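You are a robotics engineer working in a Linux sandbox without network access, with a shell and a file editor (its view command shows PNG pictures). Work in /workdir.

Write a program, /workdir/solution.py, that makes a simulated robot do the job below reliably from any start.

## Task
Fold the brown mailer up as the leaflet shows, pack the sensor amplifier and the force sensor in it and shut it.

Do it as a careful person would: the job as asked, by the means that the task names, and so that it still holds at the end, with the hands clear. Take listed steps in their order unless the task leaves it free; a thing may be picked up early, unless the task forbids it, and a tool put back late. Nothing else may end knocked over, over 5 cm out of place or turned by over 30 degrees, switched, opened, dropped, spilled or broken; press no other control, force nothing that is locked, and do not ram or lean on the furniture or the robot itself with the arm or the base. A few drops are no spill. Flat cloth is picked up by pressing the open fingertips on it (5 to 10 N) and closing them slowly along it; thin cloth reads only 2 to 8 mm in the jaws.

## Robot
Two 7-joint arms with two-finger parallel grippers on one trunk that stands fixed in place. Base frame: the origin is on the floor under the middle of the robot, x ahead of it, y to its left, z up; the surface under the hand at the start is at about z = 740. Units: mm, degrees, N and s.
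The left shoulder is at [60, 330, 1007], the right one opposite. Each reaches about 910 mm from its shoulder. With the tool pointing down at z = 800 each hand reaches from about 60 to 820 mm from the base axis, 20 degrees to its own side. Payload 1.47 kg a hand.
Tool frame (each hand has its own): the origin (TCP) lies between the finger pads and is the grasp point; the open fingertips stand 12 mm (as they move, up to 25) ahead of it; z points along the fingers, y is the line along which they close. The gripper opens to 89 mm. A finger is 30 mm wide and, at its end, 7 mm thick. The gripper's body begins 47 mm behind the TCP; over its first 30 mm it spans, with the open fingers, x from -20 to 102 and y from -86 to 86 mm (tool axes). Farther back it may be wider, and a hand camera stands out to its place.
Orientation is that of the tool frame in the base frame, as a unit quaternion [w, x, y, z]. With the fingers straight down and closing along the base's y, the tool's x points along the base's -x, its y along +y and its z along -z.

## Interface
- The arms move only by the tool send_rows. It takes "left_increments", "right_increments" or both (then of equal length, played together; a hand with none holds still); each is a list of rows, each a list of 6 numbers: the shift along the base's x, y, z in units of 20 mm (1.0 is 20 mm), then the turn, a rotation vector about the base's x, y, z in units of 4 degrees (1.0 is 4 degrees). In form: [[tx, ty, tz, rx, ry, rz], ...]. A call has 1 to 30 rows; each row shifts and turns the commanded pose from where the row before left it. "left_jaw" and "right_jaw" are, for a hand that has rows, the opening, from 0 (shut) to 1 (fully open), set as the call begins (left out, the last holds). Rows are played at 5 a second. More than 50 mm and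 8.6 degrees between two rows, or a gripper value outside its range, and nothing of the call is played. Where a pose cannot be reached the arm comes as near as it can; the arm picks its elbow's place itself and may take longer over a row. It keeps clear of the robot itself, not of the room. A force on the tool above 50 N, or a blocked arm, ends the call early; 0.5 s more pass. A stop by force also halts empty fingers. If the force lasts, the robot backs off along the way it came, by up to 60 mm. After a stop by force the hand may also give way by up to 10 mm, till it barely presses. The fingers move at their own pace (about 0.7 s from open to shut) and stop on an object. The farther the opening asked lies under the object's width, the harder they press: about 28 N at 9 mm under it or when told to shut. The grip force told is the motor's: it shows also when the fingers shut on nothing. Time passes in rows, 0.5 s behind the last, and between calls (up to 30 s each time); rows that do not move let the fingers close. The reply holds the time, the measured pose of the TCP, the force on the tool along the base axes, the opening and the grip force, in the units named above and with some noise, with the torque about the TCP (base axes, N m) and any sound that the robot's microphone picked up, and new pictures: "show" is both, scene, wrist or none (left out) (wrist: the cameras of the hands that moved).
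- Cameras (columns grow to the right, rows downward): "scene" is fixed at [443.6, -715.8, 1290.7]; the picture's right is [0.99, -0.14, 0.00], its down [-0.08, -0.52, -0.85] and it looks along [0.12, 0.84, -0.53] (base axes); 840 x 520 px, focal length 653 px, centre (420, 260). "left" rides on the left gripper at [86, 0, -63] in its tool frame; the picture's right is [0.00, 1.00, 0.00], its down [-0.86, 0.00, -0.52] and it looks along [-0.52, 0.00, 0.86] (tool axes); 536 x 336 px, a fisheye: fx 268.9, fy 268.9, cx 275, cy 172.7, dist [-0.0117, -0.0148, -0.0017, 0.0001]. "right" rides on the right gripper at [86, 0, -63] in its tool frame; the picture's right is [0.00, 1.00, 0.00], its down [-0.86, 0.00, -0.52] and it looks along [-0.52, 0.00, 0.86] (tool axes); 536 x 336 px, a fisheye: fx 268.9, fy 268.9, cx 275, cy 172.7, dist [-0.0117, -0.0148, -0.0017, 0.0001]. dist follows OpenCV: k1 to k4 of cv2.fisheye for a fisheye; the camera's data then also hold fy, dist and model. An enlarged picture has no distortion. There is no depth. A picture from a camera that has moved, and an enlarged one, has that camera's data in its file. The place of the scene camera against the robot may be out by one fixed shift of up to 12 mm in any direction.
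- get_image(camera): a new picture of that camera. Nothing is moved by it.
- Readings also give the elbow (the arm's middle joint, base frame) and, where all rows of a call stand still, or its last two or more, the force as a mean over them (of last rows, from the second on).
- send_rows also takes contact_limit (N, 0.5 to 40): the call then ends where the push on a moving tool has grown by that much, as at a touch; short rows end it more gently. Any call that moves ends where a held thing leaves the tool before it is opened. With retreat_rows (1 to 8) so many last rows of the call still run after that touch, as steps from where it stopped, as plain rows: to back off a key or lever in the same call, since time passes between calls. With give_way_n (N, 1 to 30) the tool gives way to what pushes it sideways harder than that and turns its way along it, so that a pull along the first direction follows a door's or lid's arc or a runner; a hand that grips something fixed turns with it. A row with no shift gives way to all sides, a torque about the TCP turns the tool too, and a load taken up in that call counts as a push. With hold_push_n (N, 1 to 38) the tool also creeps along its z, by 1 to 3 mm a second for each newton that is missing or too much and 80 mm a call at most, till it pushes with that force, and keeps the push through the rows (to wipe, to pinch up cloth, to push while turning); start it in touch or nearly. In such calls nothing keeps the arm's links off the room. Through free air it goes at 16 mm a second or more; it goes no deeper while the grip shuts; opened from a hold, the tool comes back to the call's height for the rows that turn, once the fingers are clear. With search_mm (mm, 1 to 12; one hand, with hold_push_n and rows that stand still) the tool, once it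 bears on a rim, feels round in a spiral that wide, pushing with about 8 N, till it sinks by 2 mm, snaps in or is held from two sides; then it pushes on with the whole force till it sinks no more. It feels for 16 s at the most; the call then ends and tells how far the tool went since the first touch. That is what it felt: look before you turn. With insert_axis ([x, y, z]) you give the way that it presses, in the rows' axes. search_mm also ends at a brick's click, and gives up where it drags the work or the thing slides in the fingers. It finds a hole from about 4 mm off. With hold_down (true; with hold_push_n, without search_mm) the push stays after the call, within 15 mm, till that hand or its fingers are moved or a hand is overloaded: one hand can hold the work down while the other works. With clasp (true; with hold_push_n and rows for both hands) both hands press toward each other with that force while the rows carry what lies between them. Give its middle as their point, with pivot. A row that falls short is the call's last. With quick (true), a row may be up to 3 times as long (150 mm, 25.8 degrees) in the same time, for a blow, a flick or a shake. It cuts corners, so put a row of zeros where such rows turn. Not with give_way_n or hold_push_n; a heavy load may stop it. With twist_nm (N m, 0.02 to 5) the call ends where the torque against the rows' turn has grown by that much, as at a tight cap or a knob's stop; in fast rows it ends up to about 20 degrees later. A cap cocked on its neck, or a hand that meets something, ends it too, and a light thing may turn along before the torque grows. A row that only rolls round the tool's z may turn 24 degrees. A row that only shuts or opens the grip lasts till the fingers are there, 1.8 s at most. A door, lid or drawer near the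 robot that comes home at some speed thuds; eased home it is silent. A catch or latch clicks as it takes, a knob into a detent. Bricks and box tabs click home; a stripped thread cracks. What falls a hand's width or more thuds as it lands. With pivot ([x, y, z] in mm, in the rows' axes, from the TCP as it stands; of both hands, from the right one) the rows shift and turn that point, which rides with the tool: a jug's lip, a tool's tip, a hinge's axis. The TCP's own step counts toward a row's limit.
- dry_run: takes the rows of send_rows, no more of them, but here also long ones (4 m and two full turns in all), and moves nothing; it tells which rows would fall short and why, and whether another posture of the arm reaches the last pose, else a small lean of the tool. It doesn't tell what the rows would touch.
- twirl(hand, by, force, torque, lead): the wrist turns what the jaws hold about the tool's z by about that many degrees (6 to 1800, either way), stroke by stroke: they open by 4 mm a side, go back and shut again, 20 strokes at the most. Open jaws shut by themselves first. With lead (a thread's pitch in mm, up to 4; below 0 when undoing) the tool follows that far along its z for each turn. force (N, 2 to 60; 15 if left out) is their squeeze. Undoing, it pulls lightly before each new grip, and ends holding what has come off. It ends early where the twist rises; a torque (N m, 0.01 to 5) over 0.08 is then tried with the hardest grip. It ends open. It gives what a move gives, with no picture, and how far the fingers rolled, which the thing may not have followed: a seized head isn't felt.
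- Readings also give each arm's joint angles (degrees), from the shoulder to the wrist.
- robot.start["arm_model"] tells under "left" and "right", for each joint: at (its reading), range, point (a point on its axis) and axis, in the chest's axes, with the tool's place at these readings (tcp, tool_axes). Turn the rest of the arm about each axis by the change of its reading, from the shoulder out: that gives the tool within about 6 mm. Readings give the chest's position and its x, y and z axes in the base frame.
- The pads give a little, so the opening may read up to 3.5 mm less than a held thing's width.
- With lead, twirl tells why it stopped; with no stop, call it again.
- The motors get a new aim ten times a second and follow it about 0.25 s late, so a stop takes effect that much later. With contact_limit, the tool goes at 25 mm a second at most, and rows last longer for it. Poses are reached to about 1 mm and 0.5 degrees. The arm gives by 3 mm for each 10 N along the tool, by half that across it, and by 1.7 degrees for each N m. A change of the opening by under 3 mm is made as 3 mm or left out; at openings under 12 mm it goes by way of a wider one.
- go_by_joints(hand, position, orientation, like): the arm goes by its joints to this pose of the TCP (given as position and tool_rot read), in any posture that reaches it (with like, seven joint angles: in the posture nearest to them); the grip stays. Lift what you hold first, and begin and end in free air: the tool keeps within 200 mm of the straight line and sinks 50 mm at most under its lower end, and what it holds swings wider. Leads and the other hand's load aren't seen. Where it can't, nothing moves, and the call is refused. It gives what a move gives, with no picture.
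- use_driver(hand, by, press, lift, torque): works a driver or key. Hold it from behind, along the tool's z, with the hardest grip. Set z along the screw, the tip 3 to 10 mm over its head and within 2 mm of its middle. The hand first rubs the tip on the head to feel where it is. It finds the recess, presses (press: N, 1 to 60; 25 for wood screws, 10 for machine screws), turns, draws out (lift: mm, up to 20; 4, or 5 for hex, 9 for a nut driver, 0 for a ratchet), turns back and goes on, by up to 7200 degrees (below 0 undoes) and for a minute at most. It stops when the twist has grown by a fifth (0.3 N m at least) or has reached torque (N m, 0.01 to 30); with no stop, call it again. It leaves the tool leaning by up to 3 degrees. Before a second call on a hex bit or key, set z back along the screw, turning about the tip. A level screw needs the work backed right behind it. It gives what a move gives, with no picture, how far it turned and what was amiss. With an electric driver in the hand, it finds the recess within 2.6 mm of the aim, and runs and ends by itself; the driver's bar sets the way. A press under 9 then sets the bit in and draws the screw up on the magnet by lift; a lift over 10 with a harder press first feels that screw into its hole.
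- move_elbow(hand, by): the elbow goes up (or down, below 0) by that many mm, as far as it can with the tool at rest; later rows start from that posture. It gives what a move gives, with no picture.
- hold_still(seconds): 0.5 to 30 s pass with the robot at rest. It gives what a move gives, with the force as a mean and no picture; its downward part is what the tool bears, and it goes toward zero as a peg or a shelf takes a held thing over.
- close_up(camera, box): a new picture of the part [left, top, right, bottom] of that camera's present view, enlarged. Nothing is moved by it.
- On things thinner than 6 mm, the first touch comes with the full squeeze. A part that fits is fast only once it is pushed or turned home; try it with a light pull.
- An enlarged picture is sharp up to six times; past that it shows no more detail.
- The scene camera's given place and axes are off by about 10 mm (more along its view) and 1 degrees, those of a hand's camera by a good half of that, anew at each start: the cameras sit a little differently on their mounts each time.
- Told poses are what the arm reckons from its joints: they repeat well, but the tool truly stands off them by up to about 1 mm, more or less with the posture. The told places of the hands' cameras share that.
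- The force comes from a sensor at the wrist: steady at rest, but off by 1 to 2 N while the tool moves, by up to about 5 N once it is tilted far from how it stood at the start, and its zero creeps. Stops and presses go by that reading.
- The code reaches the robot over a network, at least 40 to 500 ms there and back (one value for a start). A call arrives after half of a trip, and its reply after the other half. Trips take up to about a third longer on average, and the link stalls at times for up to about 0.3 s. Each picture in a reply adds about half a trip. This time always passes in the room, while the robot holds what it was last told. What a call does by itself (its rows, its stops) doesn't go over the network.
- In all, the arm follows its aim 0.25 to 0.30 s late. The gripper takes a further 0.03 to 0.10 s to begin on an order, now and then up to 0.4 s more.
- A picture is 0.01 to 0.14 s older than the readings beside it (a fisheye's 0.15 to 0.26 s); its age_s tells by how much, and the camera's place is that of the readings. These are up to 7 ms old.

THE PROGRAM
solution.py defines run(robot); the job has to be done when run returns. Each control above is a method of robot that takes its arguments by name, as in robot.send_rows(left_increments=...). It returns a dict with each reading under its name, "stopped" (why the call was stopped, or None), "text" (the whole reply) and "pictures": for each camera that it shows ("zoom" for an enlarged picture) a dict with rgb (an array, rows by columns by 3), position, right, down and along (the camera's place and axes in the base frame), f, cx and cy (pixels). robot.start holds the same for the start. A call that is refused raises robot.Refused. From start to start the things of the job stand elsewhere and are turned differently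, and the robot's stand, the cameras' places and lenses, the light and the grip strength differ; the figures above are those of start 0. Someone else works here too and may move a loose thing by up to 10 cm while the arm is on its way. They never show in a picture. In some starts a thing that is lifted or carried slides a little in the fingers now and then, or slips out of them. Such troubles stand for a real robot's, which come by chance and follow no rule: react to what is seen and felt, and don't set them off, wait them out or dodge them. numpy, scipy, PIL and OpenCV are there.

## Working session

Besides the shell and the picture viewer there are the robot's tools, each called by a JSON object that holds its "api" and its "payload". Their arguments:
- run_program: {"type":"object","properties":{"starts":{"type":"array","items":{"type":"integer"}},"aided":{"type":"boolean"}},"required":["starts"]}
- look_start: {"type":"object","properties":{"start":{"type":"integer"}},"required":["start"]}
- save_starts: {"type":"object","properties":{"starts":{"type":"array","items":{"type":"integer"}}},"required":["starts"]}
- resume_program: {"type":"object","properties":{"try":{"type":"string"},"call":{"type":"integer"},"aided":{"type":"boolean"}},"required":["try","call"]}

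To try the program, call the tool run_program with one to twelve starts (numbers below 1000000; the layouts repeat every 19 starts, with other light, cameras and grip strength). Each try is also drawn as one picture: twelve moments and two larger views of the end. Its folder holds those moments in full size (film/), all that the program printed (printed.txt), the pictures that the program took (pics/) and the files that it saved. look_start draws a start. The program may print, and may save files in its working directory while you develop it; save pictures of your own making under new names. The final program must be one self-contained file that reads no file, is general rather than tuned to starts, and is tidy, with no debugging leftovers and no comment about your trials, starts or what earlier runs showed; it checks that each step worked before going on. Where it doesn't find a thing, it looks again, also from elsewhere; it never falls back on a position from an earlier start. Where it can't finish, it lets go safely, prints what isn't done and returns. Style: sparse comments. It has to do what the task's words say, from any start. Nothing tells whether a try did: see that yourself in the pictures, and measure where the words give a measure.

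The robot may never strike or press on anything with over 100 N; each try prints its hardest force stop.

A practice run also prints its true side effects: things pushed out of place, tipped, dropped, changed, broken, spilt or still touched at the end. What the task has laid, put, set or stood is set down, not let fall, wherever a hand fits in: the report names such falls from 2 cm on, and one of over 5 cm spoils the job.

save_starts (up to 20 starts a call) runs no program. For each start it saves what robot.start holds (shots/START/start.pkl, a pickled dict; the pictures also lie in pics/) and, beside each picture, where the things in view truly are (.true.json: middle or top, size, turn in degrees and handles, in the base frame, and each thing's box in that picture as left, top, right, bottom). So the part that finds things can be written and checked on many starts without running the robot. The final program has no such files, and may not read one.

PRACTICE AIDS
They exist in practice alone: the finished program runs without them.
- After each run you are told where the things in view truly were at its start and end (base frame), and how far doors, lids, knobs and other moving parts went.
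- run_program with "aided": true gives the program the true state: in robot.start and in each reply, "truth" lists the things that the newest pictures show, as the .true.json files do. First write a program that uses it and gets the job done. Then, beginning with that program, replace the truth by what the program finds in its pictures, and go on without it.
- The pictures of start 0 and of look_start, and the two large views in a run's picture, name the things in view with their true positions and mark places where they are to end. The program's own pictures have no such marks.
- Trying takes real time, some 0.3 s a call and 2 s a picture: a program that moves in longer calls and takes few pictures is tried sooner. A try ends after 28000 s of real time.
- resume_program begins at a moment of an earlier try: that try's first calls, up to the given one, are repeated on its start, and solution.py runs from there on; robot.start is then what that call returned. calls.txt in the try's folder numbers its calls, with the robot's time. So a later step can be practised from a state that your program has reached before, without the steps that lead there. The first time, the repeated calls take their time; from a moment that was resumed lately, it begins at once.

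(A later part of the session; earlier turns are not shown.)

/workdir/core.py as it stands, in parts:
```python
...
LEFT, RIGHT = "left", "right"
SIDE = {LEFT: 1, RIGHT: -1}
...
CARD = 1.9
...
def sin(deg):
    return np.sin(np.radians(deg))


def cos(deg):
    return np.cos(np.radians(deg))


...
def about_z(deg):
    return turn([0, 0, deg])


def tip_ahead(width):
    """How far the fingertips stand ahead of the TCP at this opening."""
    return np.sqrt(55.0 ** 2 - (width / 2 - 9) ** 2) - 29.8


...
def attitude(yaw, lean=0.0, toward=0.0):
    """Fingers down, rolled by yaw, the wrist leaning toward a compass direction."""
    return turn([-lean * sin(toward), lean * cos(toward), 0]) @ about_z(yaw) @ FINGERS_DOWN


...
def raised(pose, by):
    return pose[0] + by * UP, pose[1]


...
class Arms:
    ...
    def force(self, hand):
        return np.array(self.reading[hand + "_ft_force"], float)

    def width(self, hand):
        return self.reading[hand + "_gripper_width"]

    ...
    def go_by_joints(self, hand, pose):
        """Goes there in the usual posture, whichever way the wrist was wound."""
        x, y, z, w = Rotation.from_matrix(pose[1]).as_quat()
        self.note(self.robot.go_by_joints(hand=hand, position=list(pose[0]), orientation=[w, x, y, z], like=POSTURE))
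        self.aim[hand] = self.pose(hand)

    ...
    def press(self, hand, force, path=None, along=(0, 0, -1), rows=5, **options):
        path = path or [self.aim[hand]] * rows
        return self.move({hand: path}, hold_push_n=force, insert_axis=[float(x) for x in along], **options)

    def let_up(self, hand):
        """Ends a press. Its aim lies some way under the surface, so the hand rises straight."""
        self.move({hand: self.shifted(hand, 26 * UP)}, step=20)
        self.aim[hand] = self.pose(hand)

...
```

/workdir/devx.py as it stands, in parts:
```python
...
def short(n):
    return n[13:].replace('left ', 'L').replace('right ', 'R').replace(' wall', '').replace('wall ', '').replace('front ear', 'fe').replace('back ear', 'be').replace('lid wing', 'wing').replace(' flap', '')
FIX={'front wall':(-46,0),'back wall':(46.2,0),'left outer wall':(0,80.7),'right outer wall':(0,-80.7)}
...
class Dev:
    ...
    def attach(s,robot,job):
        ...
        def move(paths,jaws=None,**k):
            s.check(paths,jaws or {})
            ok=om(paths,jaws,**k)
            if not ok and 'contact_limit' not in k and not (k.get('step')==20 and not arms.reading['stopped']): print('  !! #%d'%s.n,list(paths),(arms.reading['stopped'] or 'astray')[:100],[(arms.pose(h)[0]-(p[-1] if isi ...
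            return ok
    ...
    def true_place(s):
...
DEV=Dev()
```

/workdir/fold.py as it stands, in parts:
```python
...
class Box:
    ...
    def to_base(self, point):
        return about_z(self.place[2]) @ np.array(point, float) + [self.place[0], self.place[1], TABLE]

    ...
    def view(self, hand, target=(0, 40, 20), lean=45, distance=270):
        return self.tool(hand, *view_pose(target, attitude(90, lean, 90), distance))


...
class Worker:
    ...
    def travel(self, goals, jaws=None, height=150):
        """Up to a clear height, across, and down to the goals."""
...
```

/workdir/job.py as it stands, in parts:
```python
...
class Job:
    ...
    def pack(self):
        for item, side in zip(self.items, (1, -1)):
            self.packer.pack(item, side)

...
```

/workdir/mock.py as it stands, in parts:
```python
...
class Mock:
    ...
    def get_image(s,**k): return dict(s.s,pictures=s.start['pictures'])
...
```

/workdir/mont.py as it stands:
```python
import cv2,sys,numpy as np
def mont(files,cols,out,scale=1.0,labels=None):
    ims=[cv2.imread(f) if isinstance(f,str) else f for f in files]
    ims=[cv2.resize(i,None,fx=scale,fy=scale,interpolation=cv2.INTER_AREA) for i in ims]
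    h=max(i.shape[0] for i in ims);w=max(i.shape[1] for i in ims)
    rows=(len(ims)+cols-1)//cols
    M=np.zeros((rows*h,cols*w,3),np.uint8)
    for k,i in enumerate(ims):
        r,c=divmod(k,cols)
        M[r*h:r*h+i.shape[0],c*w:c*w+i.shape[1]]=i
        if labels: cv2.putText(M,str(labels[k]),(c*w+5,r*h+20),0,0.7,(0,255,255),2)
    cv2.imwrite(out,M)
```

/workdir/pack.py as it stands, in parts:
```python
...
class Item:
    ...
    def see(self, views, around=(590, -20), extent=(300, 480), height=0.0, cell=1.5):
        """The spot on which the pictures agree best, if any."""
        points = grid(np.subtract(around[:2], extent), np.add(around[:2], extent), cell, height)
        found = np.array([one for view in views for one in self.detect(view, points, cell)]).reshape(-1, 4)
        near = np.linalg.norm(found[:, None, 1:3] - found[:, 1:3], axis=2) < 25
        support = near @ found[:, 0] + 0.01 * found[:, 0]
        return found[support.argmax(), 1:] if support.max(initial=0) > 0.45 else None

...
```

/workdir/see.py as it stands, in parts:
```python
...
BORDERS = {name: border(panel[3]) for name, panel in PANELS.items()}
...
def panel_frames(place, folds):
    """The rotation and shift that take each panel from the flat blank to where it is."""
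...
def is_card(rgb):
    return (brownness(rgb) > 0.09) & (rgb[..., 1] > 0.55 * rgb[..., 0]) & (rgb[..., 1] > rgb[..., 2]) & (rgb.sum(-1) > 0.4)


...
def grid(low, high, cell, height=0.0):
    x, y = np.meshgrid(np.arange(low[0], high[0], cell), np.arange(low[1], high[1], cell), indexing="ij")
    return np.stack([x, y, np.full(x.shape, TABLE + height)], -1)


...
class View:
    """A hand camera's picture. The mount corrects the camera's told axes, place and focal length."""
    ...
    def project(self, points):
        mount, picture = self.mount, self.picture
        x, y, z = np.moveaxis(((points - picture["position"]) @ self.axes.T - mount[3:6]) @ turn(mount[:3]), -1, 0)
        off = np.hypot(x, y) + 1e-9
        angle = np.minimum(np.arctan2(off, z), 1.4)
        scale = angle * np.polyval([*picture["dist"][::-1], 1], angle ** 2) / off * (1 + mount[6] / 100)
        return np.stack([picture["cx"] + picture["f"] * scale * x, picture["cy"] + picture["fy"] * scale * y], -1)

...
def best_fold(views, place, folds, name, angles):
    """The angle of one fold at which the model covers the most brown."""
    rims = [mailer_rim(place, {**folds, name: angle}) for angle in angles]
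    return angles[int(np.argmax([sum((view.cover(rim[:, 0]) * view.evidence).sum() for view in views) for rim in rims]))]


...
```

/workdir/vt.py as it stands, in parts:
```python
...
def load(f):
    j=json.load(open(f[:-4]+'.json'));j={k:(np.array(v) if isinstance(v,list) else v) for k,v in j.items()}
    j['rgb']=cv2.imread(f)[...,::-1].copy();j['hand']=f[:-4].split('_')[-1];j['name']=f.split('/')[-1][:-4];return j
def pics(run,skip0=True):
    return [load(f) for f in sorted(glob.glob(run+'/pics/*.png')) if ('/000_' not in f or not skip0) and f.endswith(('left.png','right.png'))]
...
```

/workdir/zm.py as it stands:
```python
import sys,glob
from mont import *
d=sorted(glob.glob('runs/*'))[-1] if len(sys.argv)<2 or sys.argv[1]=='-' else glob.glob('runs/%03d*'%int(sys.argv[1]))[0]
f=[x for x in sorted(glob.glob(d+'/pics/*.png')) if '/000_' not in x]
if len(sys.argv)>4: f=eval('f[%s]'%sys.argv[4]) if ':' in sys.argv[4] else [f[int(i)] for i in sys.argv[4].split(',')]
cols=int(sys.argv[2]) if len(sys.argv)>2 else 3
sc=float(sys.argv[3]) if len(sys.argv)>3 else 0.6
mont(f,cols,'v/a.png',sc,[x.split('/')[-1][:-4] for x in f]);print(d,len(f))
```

View /workdir/v/a.png

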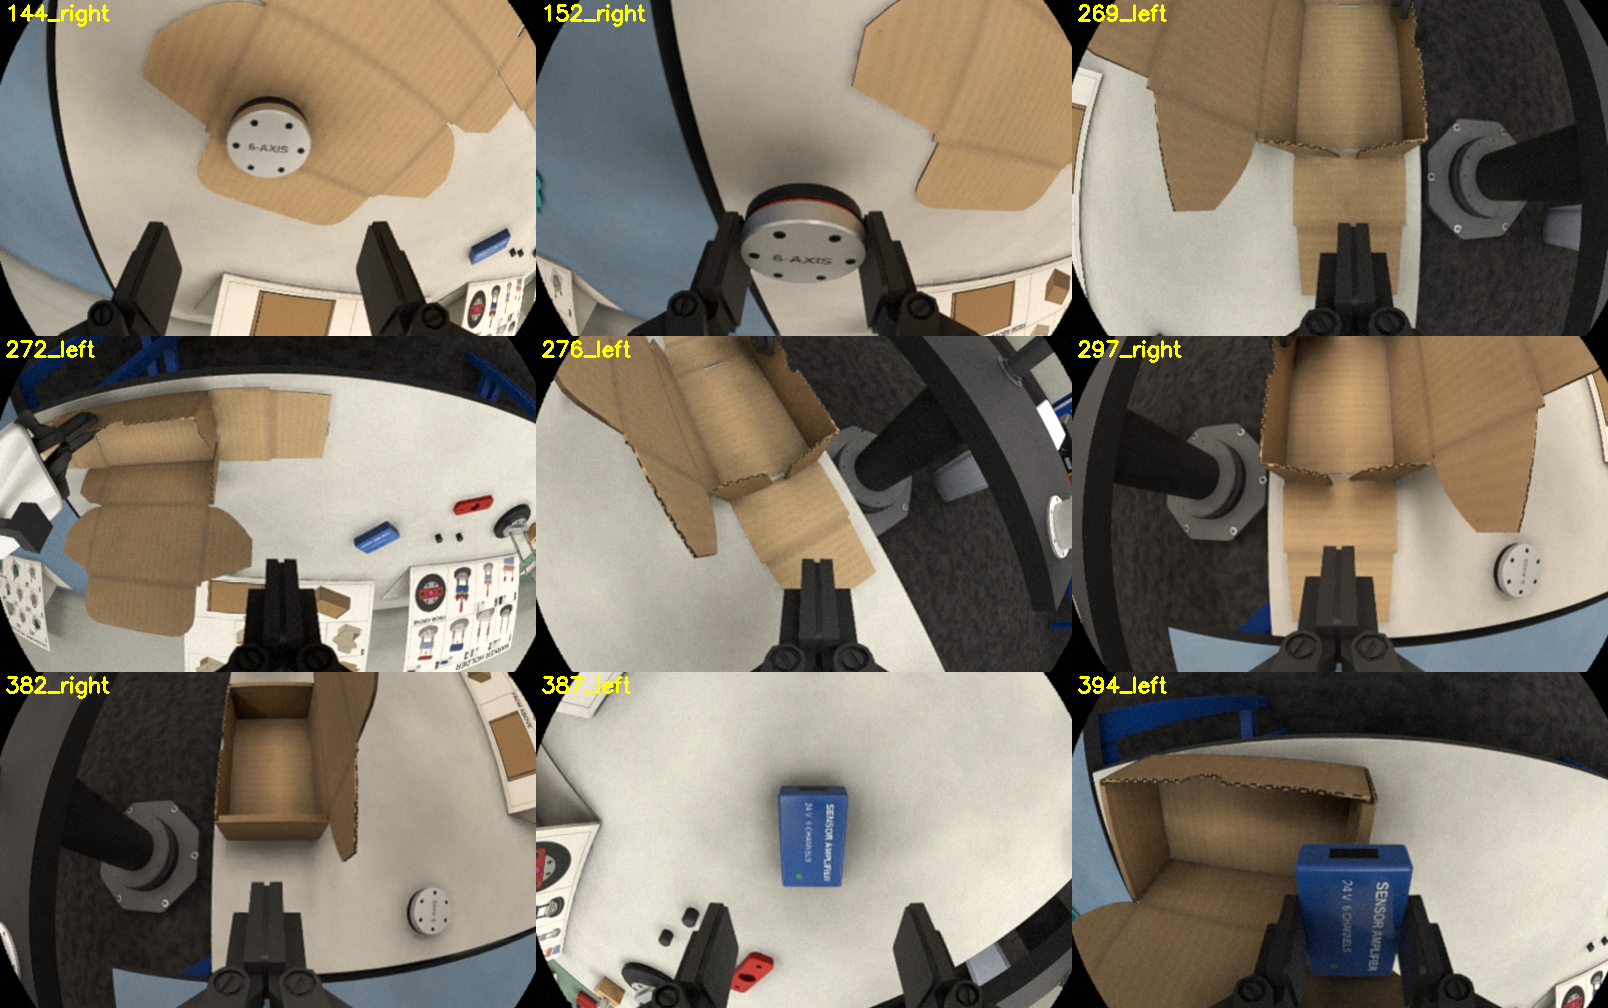

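```bash
cd /workdir && cat > t7.py <<'E'
from vt import *
L=[json.loads(l) for l in open('runs/043_start2/log.txt')]
P={p['name']:p for p in pics('runs/043_start2')}
M={h:np.array(m) for h,m in L[-1]['mounts'].items()}
print(M)
import glob
for f in glob.glob('shots/2/*.true.json')+glob.glob('shots/2/pics/*scene*.true.json'):
    for t in json.load(open(f)) if isinstance(json.load(open(f)),list) else json.load(open(f)).get('things',[]):
        if 'force' in t['name'] or 'ampl' in t['name']: print(t)
def holes(p,c,z0):
    v=View(p,M[p['hand']]);g=cv2.GaussianBlur(np.log(v.rgb.mean(-1)+.1),None,1.0)
    best=[]
    a=np.radians(np.arange(0,60,2))[:,None]+np.radians(np.arange(6)*60)
    for z in np.arange(14,30,1.):
      for r in np.arange(16,21,.5):
        pts=np.stack([r*np.cos(a),r*np.sin(a),0*a+z+740+z0],-1)
        d=grid(np.array(c)-12,np.array(c)+12,.5,-740).reshape(-1,1,1,3)
        px=v.project(d+pts).reshape(len(d),-1,2).astype('f4')
        s=cv2.remap(g,px,None,cv2.INTER_LINEAR).reshape(len(d),-1,6).max(-1)
        i=np.unravel_index(s.argmin(),s.shape);best.append((s.min(),z,r,*(d[i[0],0,0,:2]-c)))
    b=np.array(best)
    print(p['name']);print(np.array([b[b[:,1]==z][b[b[:,1]==z][:,0].argmin()] for z in np.arange(14,30,2.)]))
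holes(P['144_right'],(645,-109),1.9)
holes(P['152_right'],(675,-215),38)
E
python3 t7.py
```

```text
{'left': array([ 0.67,  0.25, -0.32, -3.41, -3.12,  3.03,  0.08]), 'right': array([ 0.28,  0.28,  0.07,  2.53,  2.83,  7.3 , -0.01])}
{'name': 'sensor amplifier', 'centre': [712.0, 263.0, 748.0], 'size': [70.0, 42.0, 17.0], 'yaw': 139.0, 'tilt': 0, 'foot_top_z': [740.0, 757.0], 'box': [343, 395, 405, 460]}
{'name': 'force sensor', 'centre': [705.0, -188.0, 751.0], 'size': [50.0, 50.0, 18.0], 'yaw': 71.0, 'tilt': 0, 'foot_top_z': [742.0, 760.0], 'box': [444, 197, 448, 216]}
144_right
[[-1.16 14.   19.5   7.    2.5 ]
 [-1.15 16.   19.    5.5   2.  ]
 [-1.16 18.   19.    4.    1.5 ]
 [-1.15 20.   18.5   2.5   1.  ]
 [-1.16 22.   18.5   1.    0.5 ]
 [-1.16 24.   18.   -0.5   0.  ]
 [-1.16 26.   18.   -2.   -0.5 ]
 [-1.16 28.   17.5  -3.5  -1.  ]]
152_right
[[ -0.49  14.    20.5   -3.5    1.  ]
 [ -1.1   16.    20.5   11.5    0.  ]
 [ -1.19  18.    20.     8.5   -0.5 ]
 [ -1.19  20.    19.5    4.5   -0.5 ]
 [ -1.19  22.    18.     1.5    0.  ]
 [ -1.19  24.    17.5   -2.5    0.  ]
 [ -1.19  26.    17.5   -6.5    0.5 ]
 [ -1.18  28.    16.5  -10.5    0.5 ]]
```

```bash
cd /workdir && cat > t7.py <<'E'
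from vt import *
L=[json.loads(l) for l in open('runs/043_start2/log.txt')]
P=pics('runs/043_start2')
M={h:np.array(m) for h,m in L[-1]['mounts'].items()}
def holes(p,c,z0):
    v=View(p,M[p['hand']]);g=cv2.GaussianBlur(np.log(v.rgb.mean(-1)+.1),None,.7)
    q=v.project(np.array([*c,760.]))
    if not(30<q[0]<500 and 20<q[1]<300): return
    a=np.radians(np.arange(0,60,2))[:,None]+np.radians(np.arange(6)*60)
    o=[]
    for z in (18,23):
      best=[]
      for r in np.arange(17,20,.5):
        pts=np.stack([r*np.cos(a),r*np.sin(a),0*a+z+740+z0],-1)
        d=grid(np.array(c)-9,np.array(c)+9,.5,-740).reshape(-1,1,1,3)
        px=v.project(d+pts).reshape(len(d),-1,2).astype('f4')
        s=cv2.remap(g,px,None,cv2.INTER_LINEAR).reshape(len(d),-1,6).max(-1)
        i=np.unravel_index(s.argmin(),s.shape);best.append((s.min(),r,*(d[i[0],0,0,:2]-c)))
      o.append(np.array(min(best)))
    ray=np.array([*c,760])-p['position']
    print(p['name'],ray[:2]/-ray[2],*o)
for p in P[42:50]+[P[58],P[60],P[66]]: holes(p,(674,-215),0)
E
python3 t7.py
```

```text
161_left [ 0.63 -0.97] [-0.42 18.5   1.5   0.5 ] [-0.42 18.5  -2.    5.5 ]
162_right [ 0.62 -0.04] [-0.28 19.    1.5   1.  ] [-0.27 19.   -1.5   1.  ]
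165_left [ 0.54 -1.33] [-0.51 18.5   1.5   0.5 ] [-0.5 18.5 -1.5  7.5]
166_right [0.53 0.1 ] [-0.5 19.   2.5  0. ] [-0.49 18.5  -0.5  -0.5 ]
169_left [ 0.63 -1.15] [-0.51 19.    0.   -1.  ] [-0.51 18.5  -3.5   5.  ]
171_right [ 0.63 -0.19] [-0.78 19.5   2.    1.  ] [-0.78 19.   -1.    2.  ]
297_right [ 0.79 -0.22] [-0.75 19.    1.    1.  ] [-0.75 18.5  -3.    2.  ]
382_right [ 0.67 -0.05] [-0.66 19.    1.5   1.5 ] [-0.65 18.5  -2.    2.  ]
```

```bash
cd /workdir && cat > t8.py <<'E'
from vt import *
L=[json.loads(l) for l in open('runs/043_start2/log.txt')]
P={p['name']:p for p in pics('runs/043_start2')}
M={h:np.array(m) for h,m in L[-1]['mounts'].items()}
L={l['n']:l for l in L}
def edge_fold(view,place,folds,name,angles):
    grey=np.log(view.rgb.mean(-1)+.05)
    rough=np.abs(cv2.GaussianBlur(grey,None,.6)-cv2.GaussianBlur(grey,None,1.6))*cv2.erode(cv2.morphologyEx(is_card(view.rgb).astype('u1'),cv2.MORPH_CLOSE,np.ones((5,5))),np.ones((1,1)))
    pts,out=BORDERS[name];sel=(np.abs(pts[:,0])>84)&(np.abs(pts[:,1])>85)
    s=[]
    for a in angles:
        R,t=panel_frames(place,{**folds,name:a})[name]
        s.append(cv2.remap(cv2.blur(rough,(3,3)),view.project(pts[sel]@R.T+t)[None].astype('f4'),None,1).mean())
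    return np.array(s)
A=np.arange(0,121,10);print(A)
for n,k in (('257_left',219),('269_left',230),('276_left',236),('285_right',245),('297_right',256),('304_right',262),('311_right',269)):
    p=P[n];l=L[k];v=View(p,M[p['hand']])
    for e in (' front ear',' back ear'):
        print(n,e,(1000*edge_fold(v,np.array(l['place']),l['folds'],p['hand']+e,A)).astype(int),best_fold([v],np.array(l['place']),l['folds'],p['hand']+e,A))
E
python3 t8.py; python3 zm.py 43 3 1.0 53,57,61
```

```text
[  0  10  20  30  40  50  60  70  80  90 100 110 120]
257_left  front ear [78 24 17 14 14 14 17 16 18 12 12 11 11] 0
257_left  back ear [48 16  8 13 11  8 11 12 10 13 11 13  8] 0
269_left  front ear [ 0  0  4  5  7  7 23 14 61 33 21 12 13] 60
269_left  back ear [ 0  0  0  0  1  3  3 14 57 14 11 12 10] 80
276_left  front ear [ 0  0  0  2  3  3  7 19 60 37 22 21 18] 70
276_left  back ear [ 3  0  2  6  8 23 17 17 53 19  9 11 10] 50
285_right  front ear [81 20 22 14 14 11 11 10 12 10 13 11 12] 0
285_right  back ear [71 18  7  9  8  7 11  8  8  9  9  9  8] 0
297_right  front ear [ 0  0  3  4  7 20 12 20 67 12  9 10 10] 50
297_right  back ear [ 0  0  0  0  1  2  5 19 47 18 10  8  7] 70
304_right  front ear [ 0  0  0  1  3  5 20 25 74 21 17 14 15] 60
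304_right  back ear [ 4  0  4  9 11 11 19 28 51 33  8  6  7] 30
311_right  front ear [ 0  0  4  5 23 17 14 20 54 19 14 12 14] 40
311_right  back ear [ 0  0  4  7 23 18 12 18 50 34 14 12 13] 40
runs/043_start2 3
```

View /workdir/v/a.png

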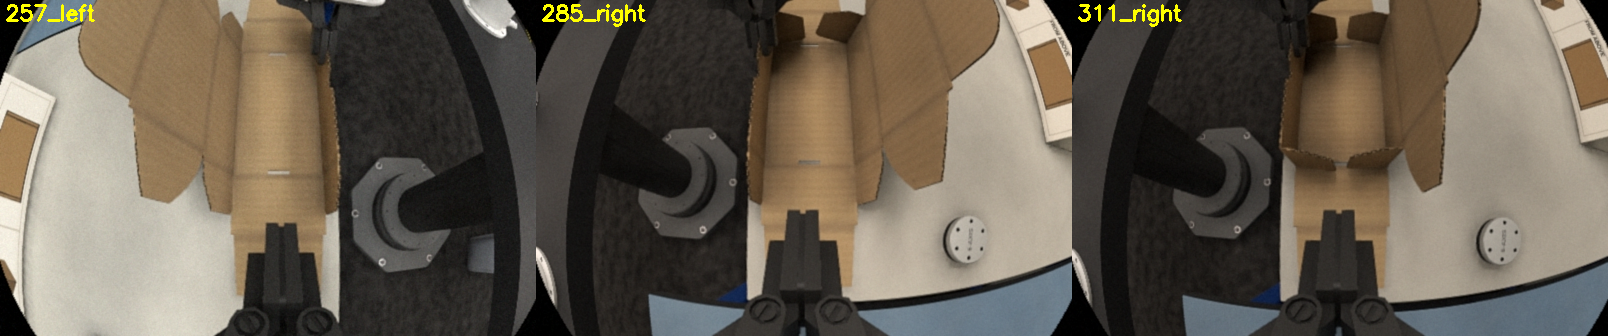

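```bash
cd /workdir
cat > ex.sh <<'E'
cat core.py see.py fold.py lid.py pack.py job.py devx.py $1 > solution.py
python3 -m pyflakes solution.py 2>/dev/null | grep -v redefinition; python3 -c "import solution"
E
cat > x1.py <<'E'
def run(robot):
    job=Job(robot);DEV.attach(robot,job);arms,box,w=job.arms,job.box,job.walls
    for hand in sorted(SIDE, key=lambda hand: SIDE[hand] * arms.aim[hand][0][1]):
        arms.go_by_joints(hand, (np.array([440, 330 * SIDE[hand], 1000.0]), attitude(90 * SIDE[hand])))
    def tp():
        DEV.get_image(camera='scene');box.place=DEV.true_place();return box.place.copy()
    def drag(step,width,force,at=(20,0),n=21,yaw=-20,hand=RIGHT):
        p0=tp();step=np.array(step,float)
        rot=attitude(yaw)
        start=box.to_base((*at,CARD+tip_ahead(width))),rot;c=box.to_base((*at,0))
        path=[(about_z(t*step[2])@(start[0]-c)+c+[*t*step[:2],0],about_z(t*step[2])@rot) for t in np.linspace(0,1,n)]
        w.travel({hand:raised(start,15)},{hand:width},60)
        arms.move({hand:raised(start,3)},step=10)
        arms.press(hand,force,rows=4)
        sunk=arms.aim[hand][0][2]-start[0][2]
        arms.press(hand,force,[raised(p,sunk) for p in path])
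        F=arms.force(hand);wd=arms.width(hand)
        arms.let_up(hand);arms.move({hand:raised(arms.aim[hand],40)})
        p1=tp();print(step,'w',width,'N',force,'at',at,'n',n,'->',np.r_[(box.to_base((*at,0))-c)[:2],p1[2]-p0[2]],'F',F,wd)
    drag((-50,0,0),84,8)
    drag((0,0,20),84,8)
    drag((0,0,20),84,4)
    drag((0,40,0),84,8)
    drag((0,-40,0),0,8)
    drag((-40,0,0),0,8,n=5)
    drag((40,0,0),60,4,n=5)
    drag((0,0,-20),70,8,n=4)
    drag((0,0,20),70,8,at=(0,-170),yaw=-90)
    drag((0,0,-20),70,8,at=(0,-110),yaw=-90)
    drag((-30,0,0),0,8,at=(0,-170),yaw=-90)
E
sh ex.sh x1.py
```

```text
(no output)
```

{"api": "run_program", "payload": {"starts": [2], "aided": true}}

```text
start 2: the program ran to its end; ended at 134 s after 96 calls; force stops 0; side effects: none; picture: runs/044_start2/film.png
truly, at the start (base frame, mm): brown mailer middle [588.0, -48.0, 741.0], turned -128.0 degrees; sensor amplifier middle [712.0, 263.0, 748.0], turned 139.0 degrees; brown mailer inside top [592.0, -51.0, 742.0], turned -128.0 degrees; force sensor middle [705.0, -188.0, 751.0], turned 71.0 degrees; brown mailer right back ear middle [585.0, -171.0, 741.0], turned to 0.0 degrees (shut 90.0, open 0.0); brown mailer right lid wing middle [648.0, -214.0, 741.0], turned to 0.0 degrees (shut 90.0, open 0.0); brown mailer right inner wall middle [482.0, -183.0, 741.0], turned to -0.0 degrees (shut 90.0, open 0.0); brown mailer right wall top middle [501.0, -159.0, 741.0], turned to -0.0 degrees (shut 90.0, open 0.0); red bridge middle [628.0, 430.0, 745.0], turned -75.0 degrees; brown mailer right outer wall middle [520.0, -135.0, 741.0], turned to 0.0 degrees (shut 90.0, open 0.0); brown mailer left front ear middle [592.0, 74.0, 741.0], turned to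 -0.0 degrees (shut 90.0, open 0.0); end cap middle [723.0, 400.0, 747.0], turned -90.0 degrees; brown mailer left inner wall middle [695.0, 87.0, 741.0], turned to -0.0 degrees (shut 90.0, open 0.0); brown mailer back wall middle [647.0, -95.0, 741.0], turned to -0.0 degrees (shut 90.0, open 0.0); brown mailer lid middle [705.0, -140.0, 741.0], turned to -0.0 degrees (shut 90.0, open 0.0); brown mailer left wall top middle [676.0, 63.0, 741.0], turned to -0.0 degrees (shut 90.0, open 0.0)
truly, at the end (base frame, mm): brown mailer middle [530.0, -50.0, 741.0], turned -124.0 degrees; sensor amplifier middle [712.0, 263.0, 748.0], turned 139.0 degrees; brown mailer inside top [534.0, -52.0, 742.0], turned -124.0 degrees; force sensor middle [656.0, -181.0, 751.0], turned 74.0 degrees; brown mailer right inner wall middle [434.0, -192.0, 741.0], turned to 0.2 degrees (shut 90.0, open 0.0); brown mailer right wall top middle [451.0, -167.0, 741.0], turned to -0.2 degrees (shut 90.0, open 0.0); brown mailer right outer wall middle [468.0, -141.0, 741.0], turned to -0.1 degrees (shut 90.0, open 0.0); brown mailer right front ear middle [415.0, -90.0, 742.0], turned to 0.5 degrees (shut 90.0, open 0.0); brown mailer right back ear middle [535.0, -173.0, 741.0], turned to 0.5 degrees (shut 90.0, open 0.0); brown mailer right lid wing middle [601.0, -212.0, 741.0], turned to 0.3 degrees (shut 90.0, open 0.0); brown mailer front wall middle [469.0, -8.0, 742.0], turned to 1.2 degrees (shut 90.0, open 0.0); brown mailer back wall middle [592.0, -92.0, 741.0], turned to -0.4 degrees (shut 90.0, open 0.0); brown mailer lid middle [653.0, -134.0, 741.0], turned to 0.3 degrees (shut 90.0, open 0.0); brown mailer left front ear middle [525.0, 72.0, 742.0], turned to 0.1 degrees (shut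 90.0, open 0.0); brown mailer left back ear middle [646.0, -10.0, 741.0], turned to 0.7 degrees (shut 90.0, open 0.0); brown mailer left outer wall middle [592.0, 41.0, 741.0], turned to 0.0 degrees (shut 90.0, open 0.0)
truly, parts that move: brown mailer right back ear turns from 90 (shut) to 0 (open) degrees: 0 at the start, 0 to 0.6 on the way, 0.5 at the end; brown mailer right lid wing turns from 90 (shut) to 0 (open) degrees: 0 at the start, 0 to 0.4 on the way, 0.3 at the end; brown mailer right inner wall turns from 90 (shut) to 0 (open) degrees: -0 at the start, -0 to 0.2 on the way, 0.2 at the end; brown mailer right wall top turns from 90 (shut) to 0 (open) degrees: -0 at the start, -0.2 to 0.2 on the way, -0.2 at the end; brown mailer right outer wall turns from 90 (shut) to 0 (open) degrees: 0 at the start, -1.8 to 0.2 on the way, -0.1 at the end; brown mailer left front ear turns from 90 (shut) to 0 (open) degrees: -0 at the start, -0 to 0.1 on the way, 0.1 at the end; brown mailer left inner wall turns from 90 (shut) to 0 (open) degrees: -0 at the start, -0 to -0 on the way, -0 at the end; brown mailer back wall turns from 90 (shut) to 0 (open) degrees: -0 at the start, -4.2 to -0 on the way, -0.4 at the end
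  #8 row 2 (right hand): the held thing left the tool
[-50.   0.   0.] w 84 N 8 at (20, 0) n 21 -> [-35.4   3.4   3.9] F [ 2.7 -0.2  7. ] 85.4
  #17 row 2 (right hand): the held thing left the tool
[ 0.  0. 20.] w 84 N 8 at (20, 0) n 21 -> [0.7 0.2 0.1] F [-0.4  0.3  8.6] 85.4
[ 0.  0. 20.] w 84 N 4 at (20, 0) n 21 -> [-0.3  0.   0. ] F [-1.  -0.8  5.5] 84.6
  #34 row 2 (right hand): the held thing left the tool
[ 0. 40.  0.] w 84 N 8 at (20, 0) n 21 -> [ 0.3 19.1 -2.2] F [ 1.  -2.8  7.8] 85.4
[  0. -40.   0.] w 0 N 8 at (20, 0) n 21 -> [  1.7 -23.6   3.1] F [-0.7  3.2  7.4] 0.0
[-40.   0.   0.] w 0 N 8 at (20, 0) n 5 -> [-20.1   1.4   1.3] F [ 2.9 -0.1  6.4] 0.0
[40.  0.  0.] w 60 N 4 at (20, 0) n 5 -> [19.8 -2.1 -2.1] F [-2.4  0.1  4.7] 60.5
  #67 row 2 (right hand): the held thing left the tool
[  0.   0. -20.] w 70 N 8 at (20, 0) n 4 -> [-0.   0.2 -0.1] F [ 0.1 -0.8  8.2] 71.4
  #76 row 2 (right hand): the held thing left the tool
[ 0.  0. 20.] w 70 N 8 at (0, -170) n 21 -> [ 0.5 -0.3  0.8] F [-0.4  0.3  6.8] 71.0
  #85 row 2 (right hand): the held thing left the tool
[  0.   0. -20.] w 70 N 8 at (0, -110) n 21 -> [-0.2  0.5 -0.7] F [1.6 0.7 6.5] 71.4
[-30.   0.   0.] w 0 N 8 at (0, -170) n 21 -> [-23.8   0.6  -0.3] F [2.9 0.7 6.3] 0.0
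```

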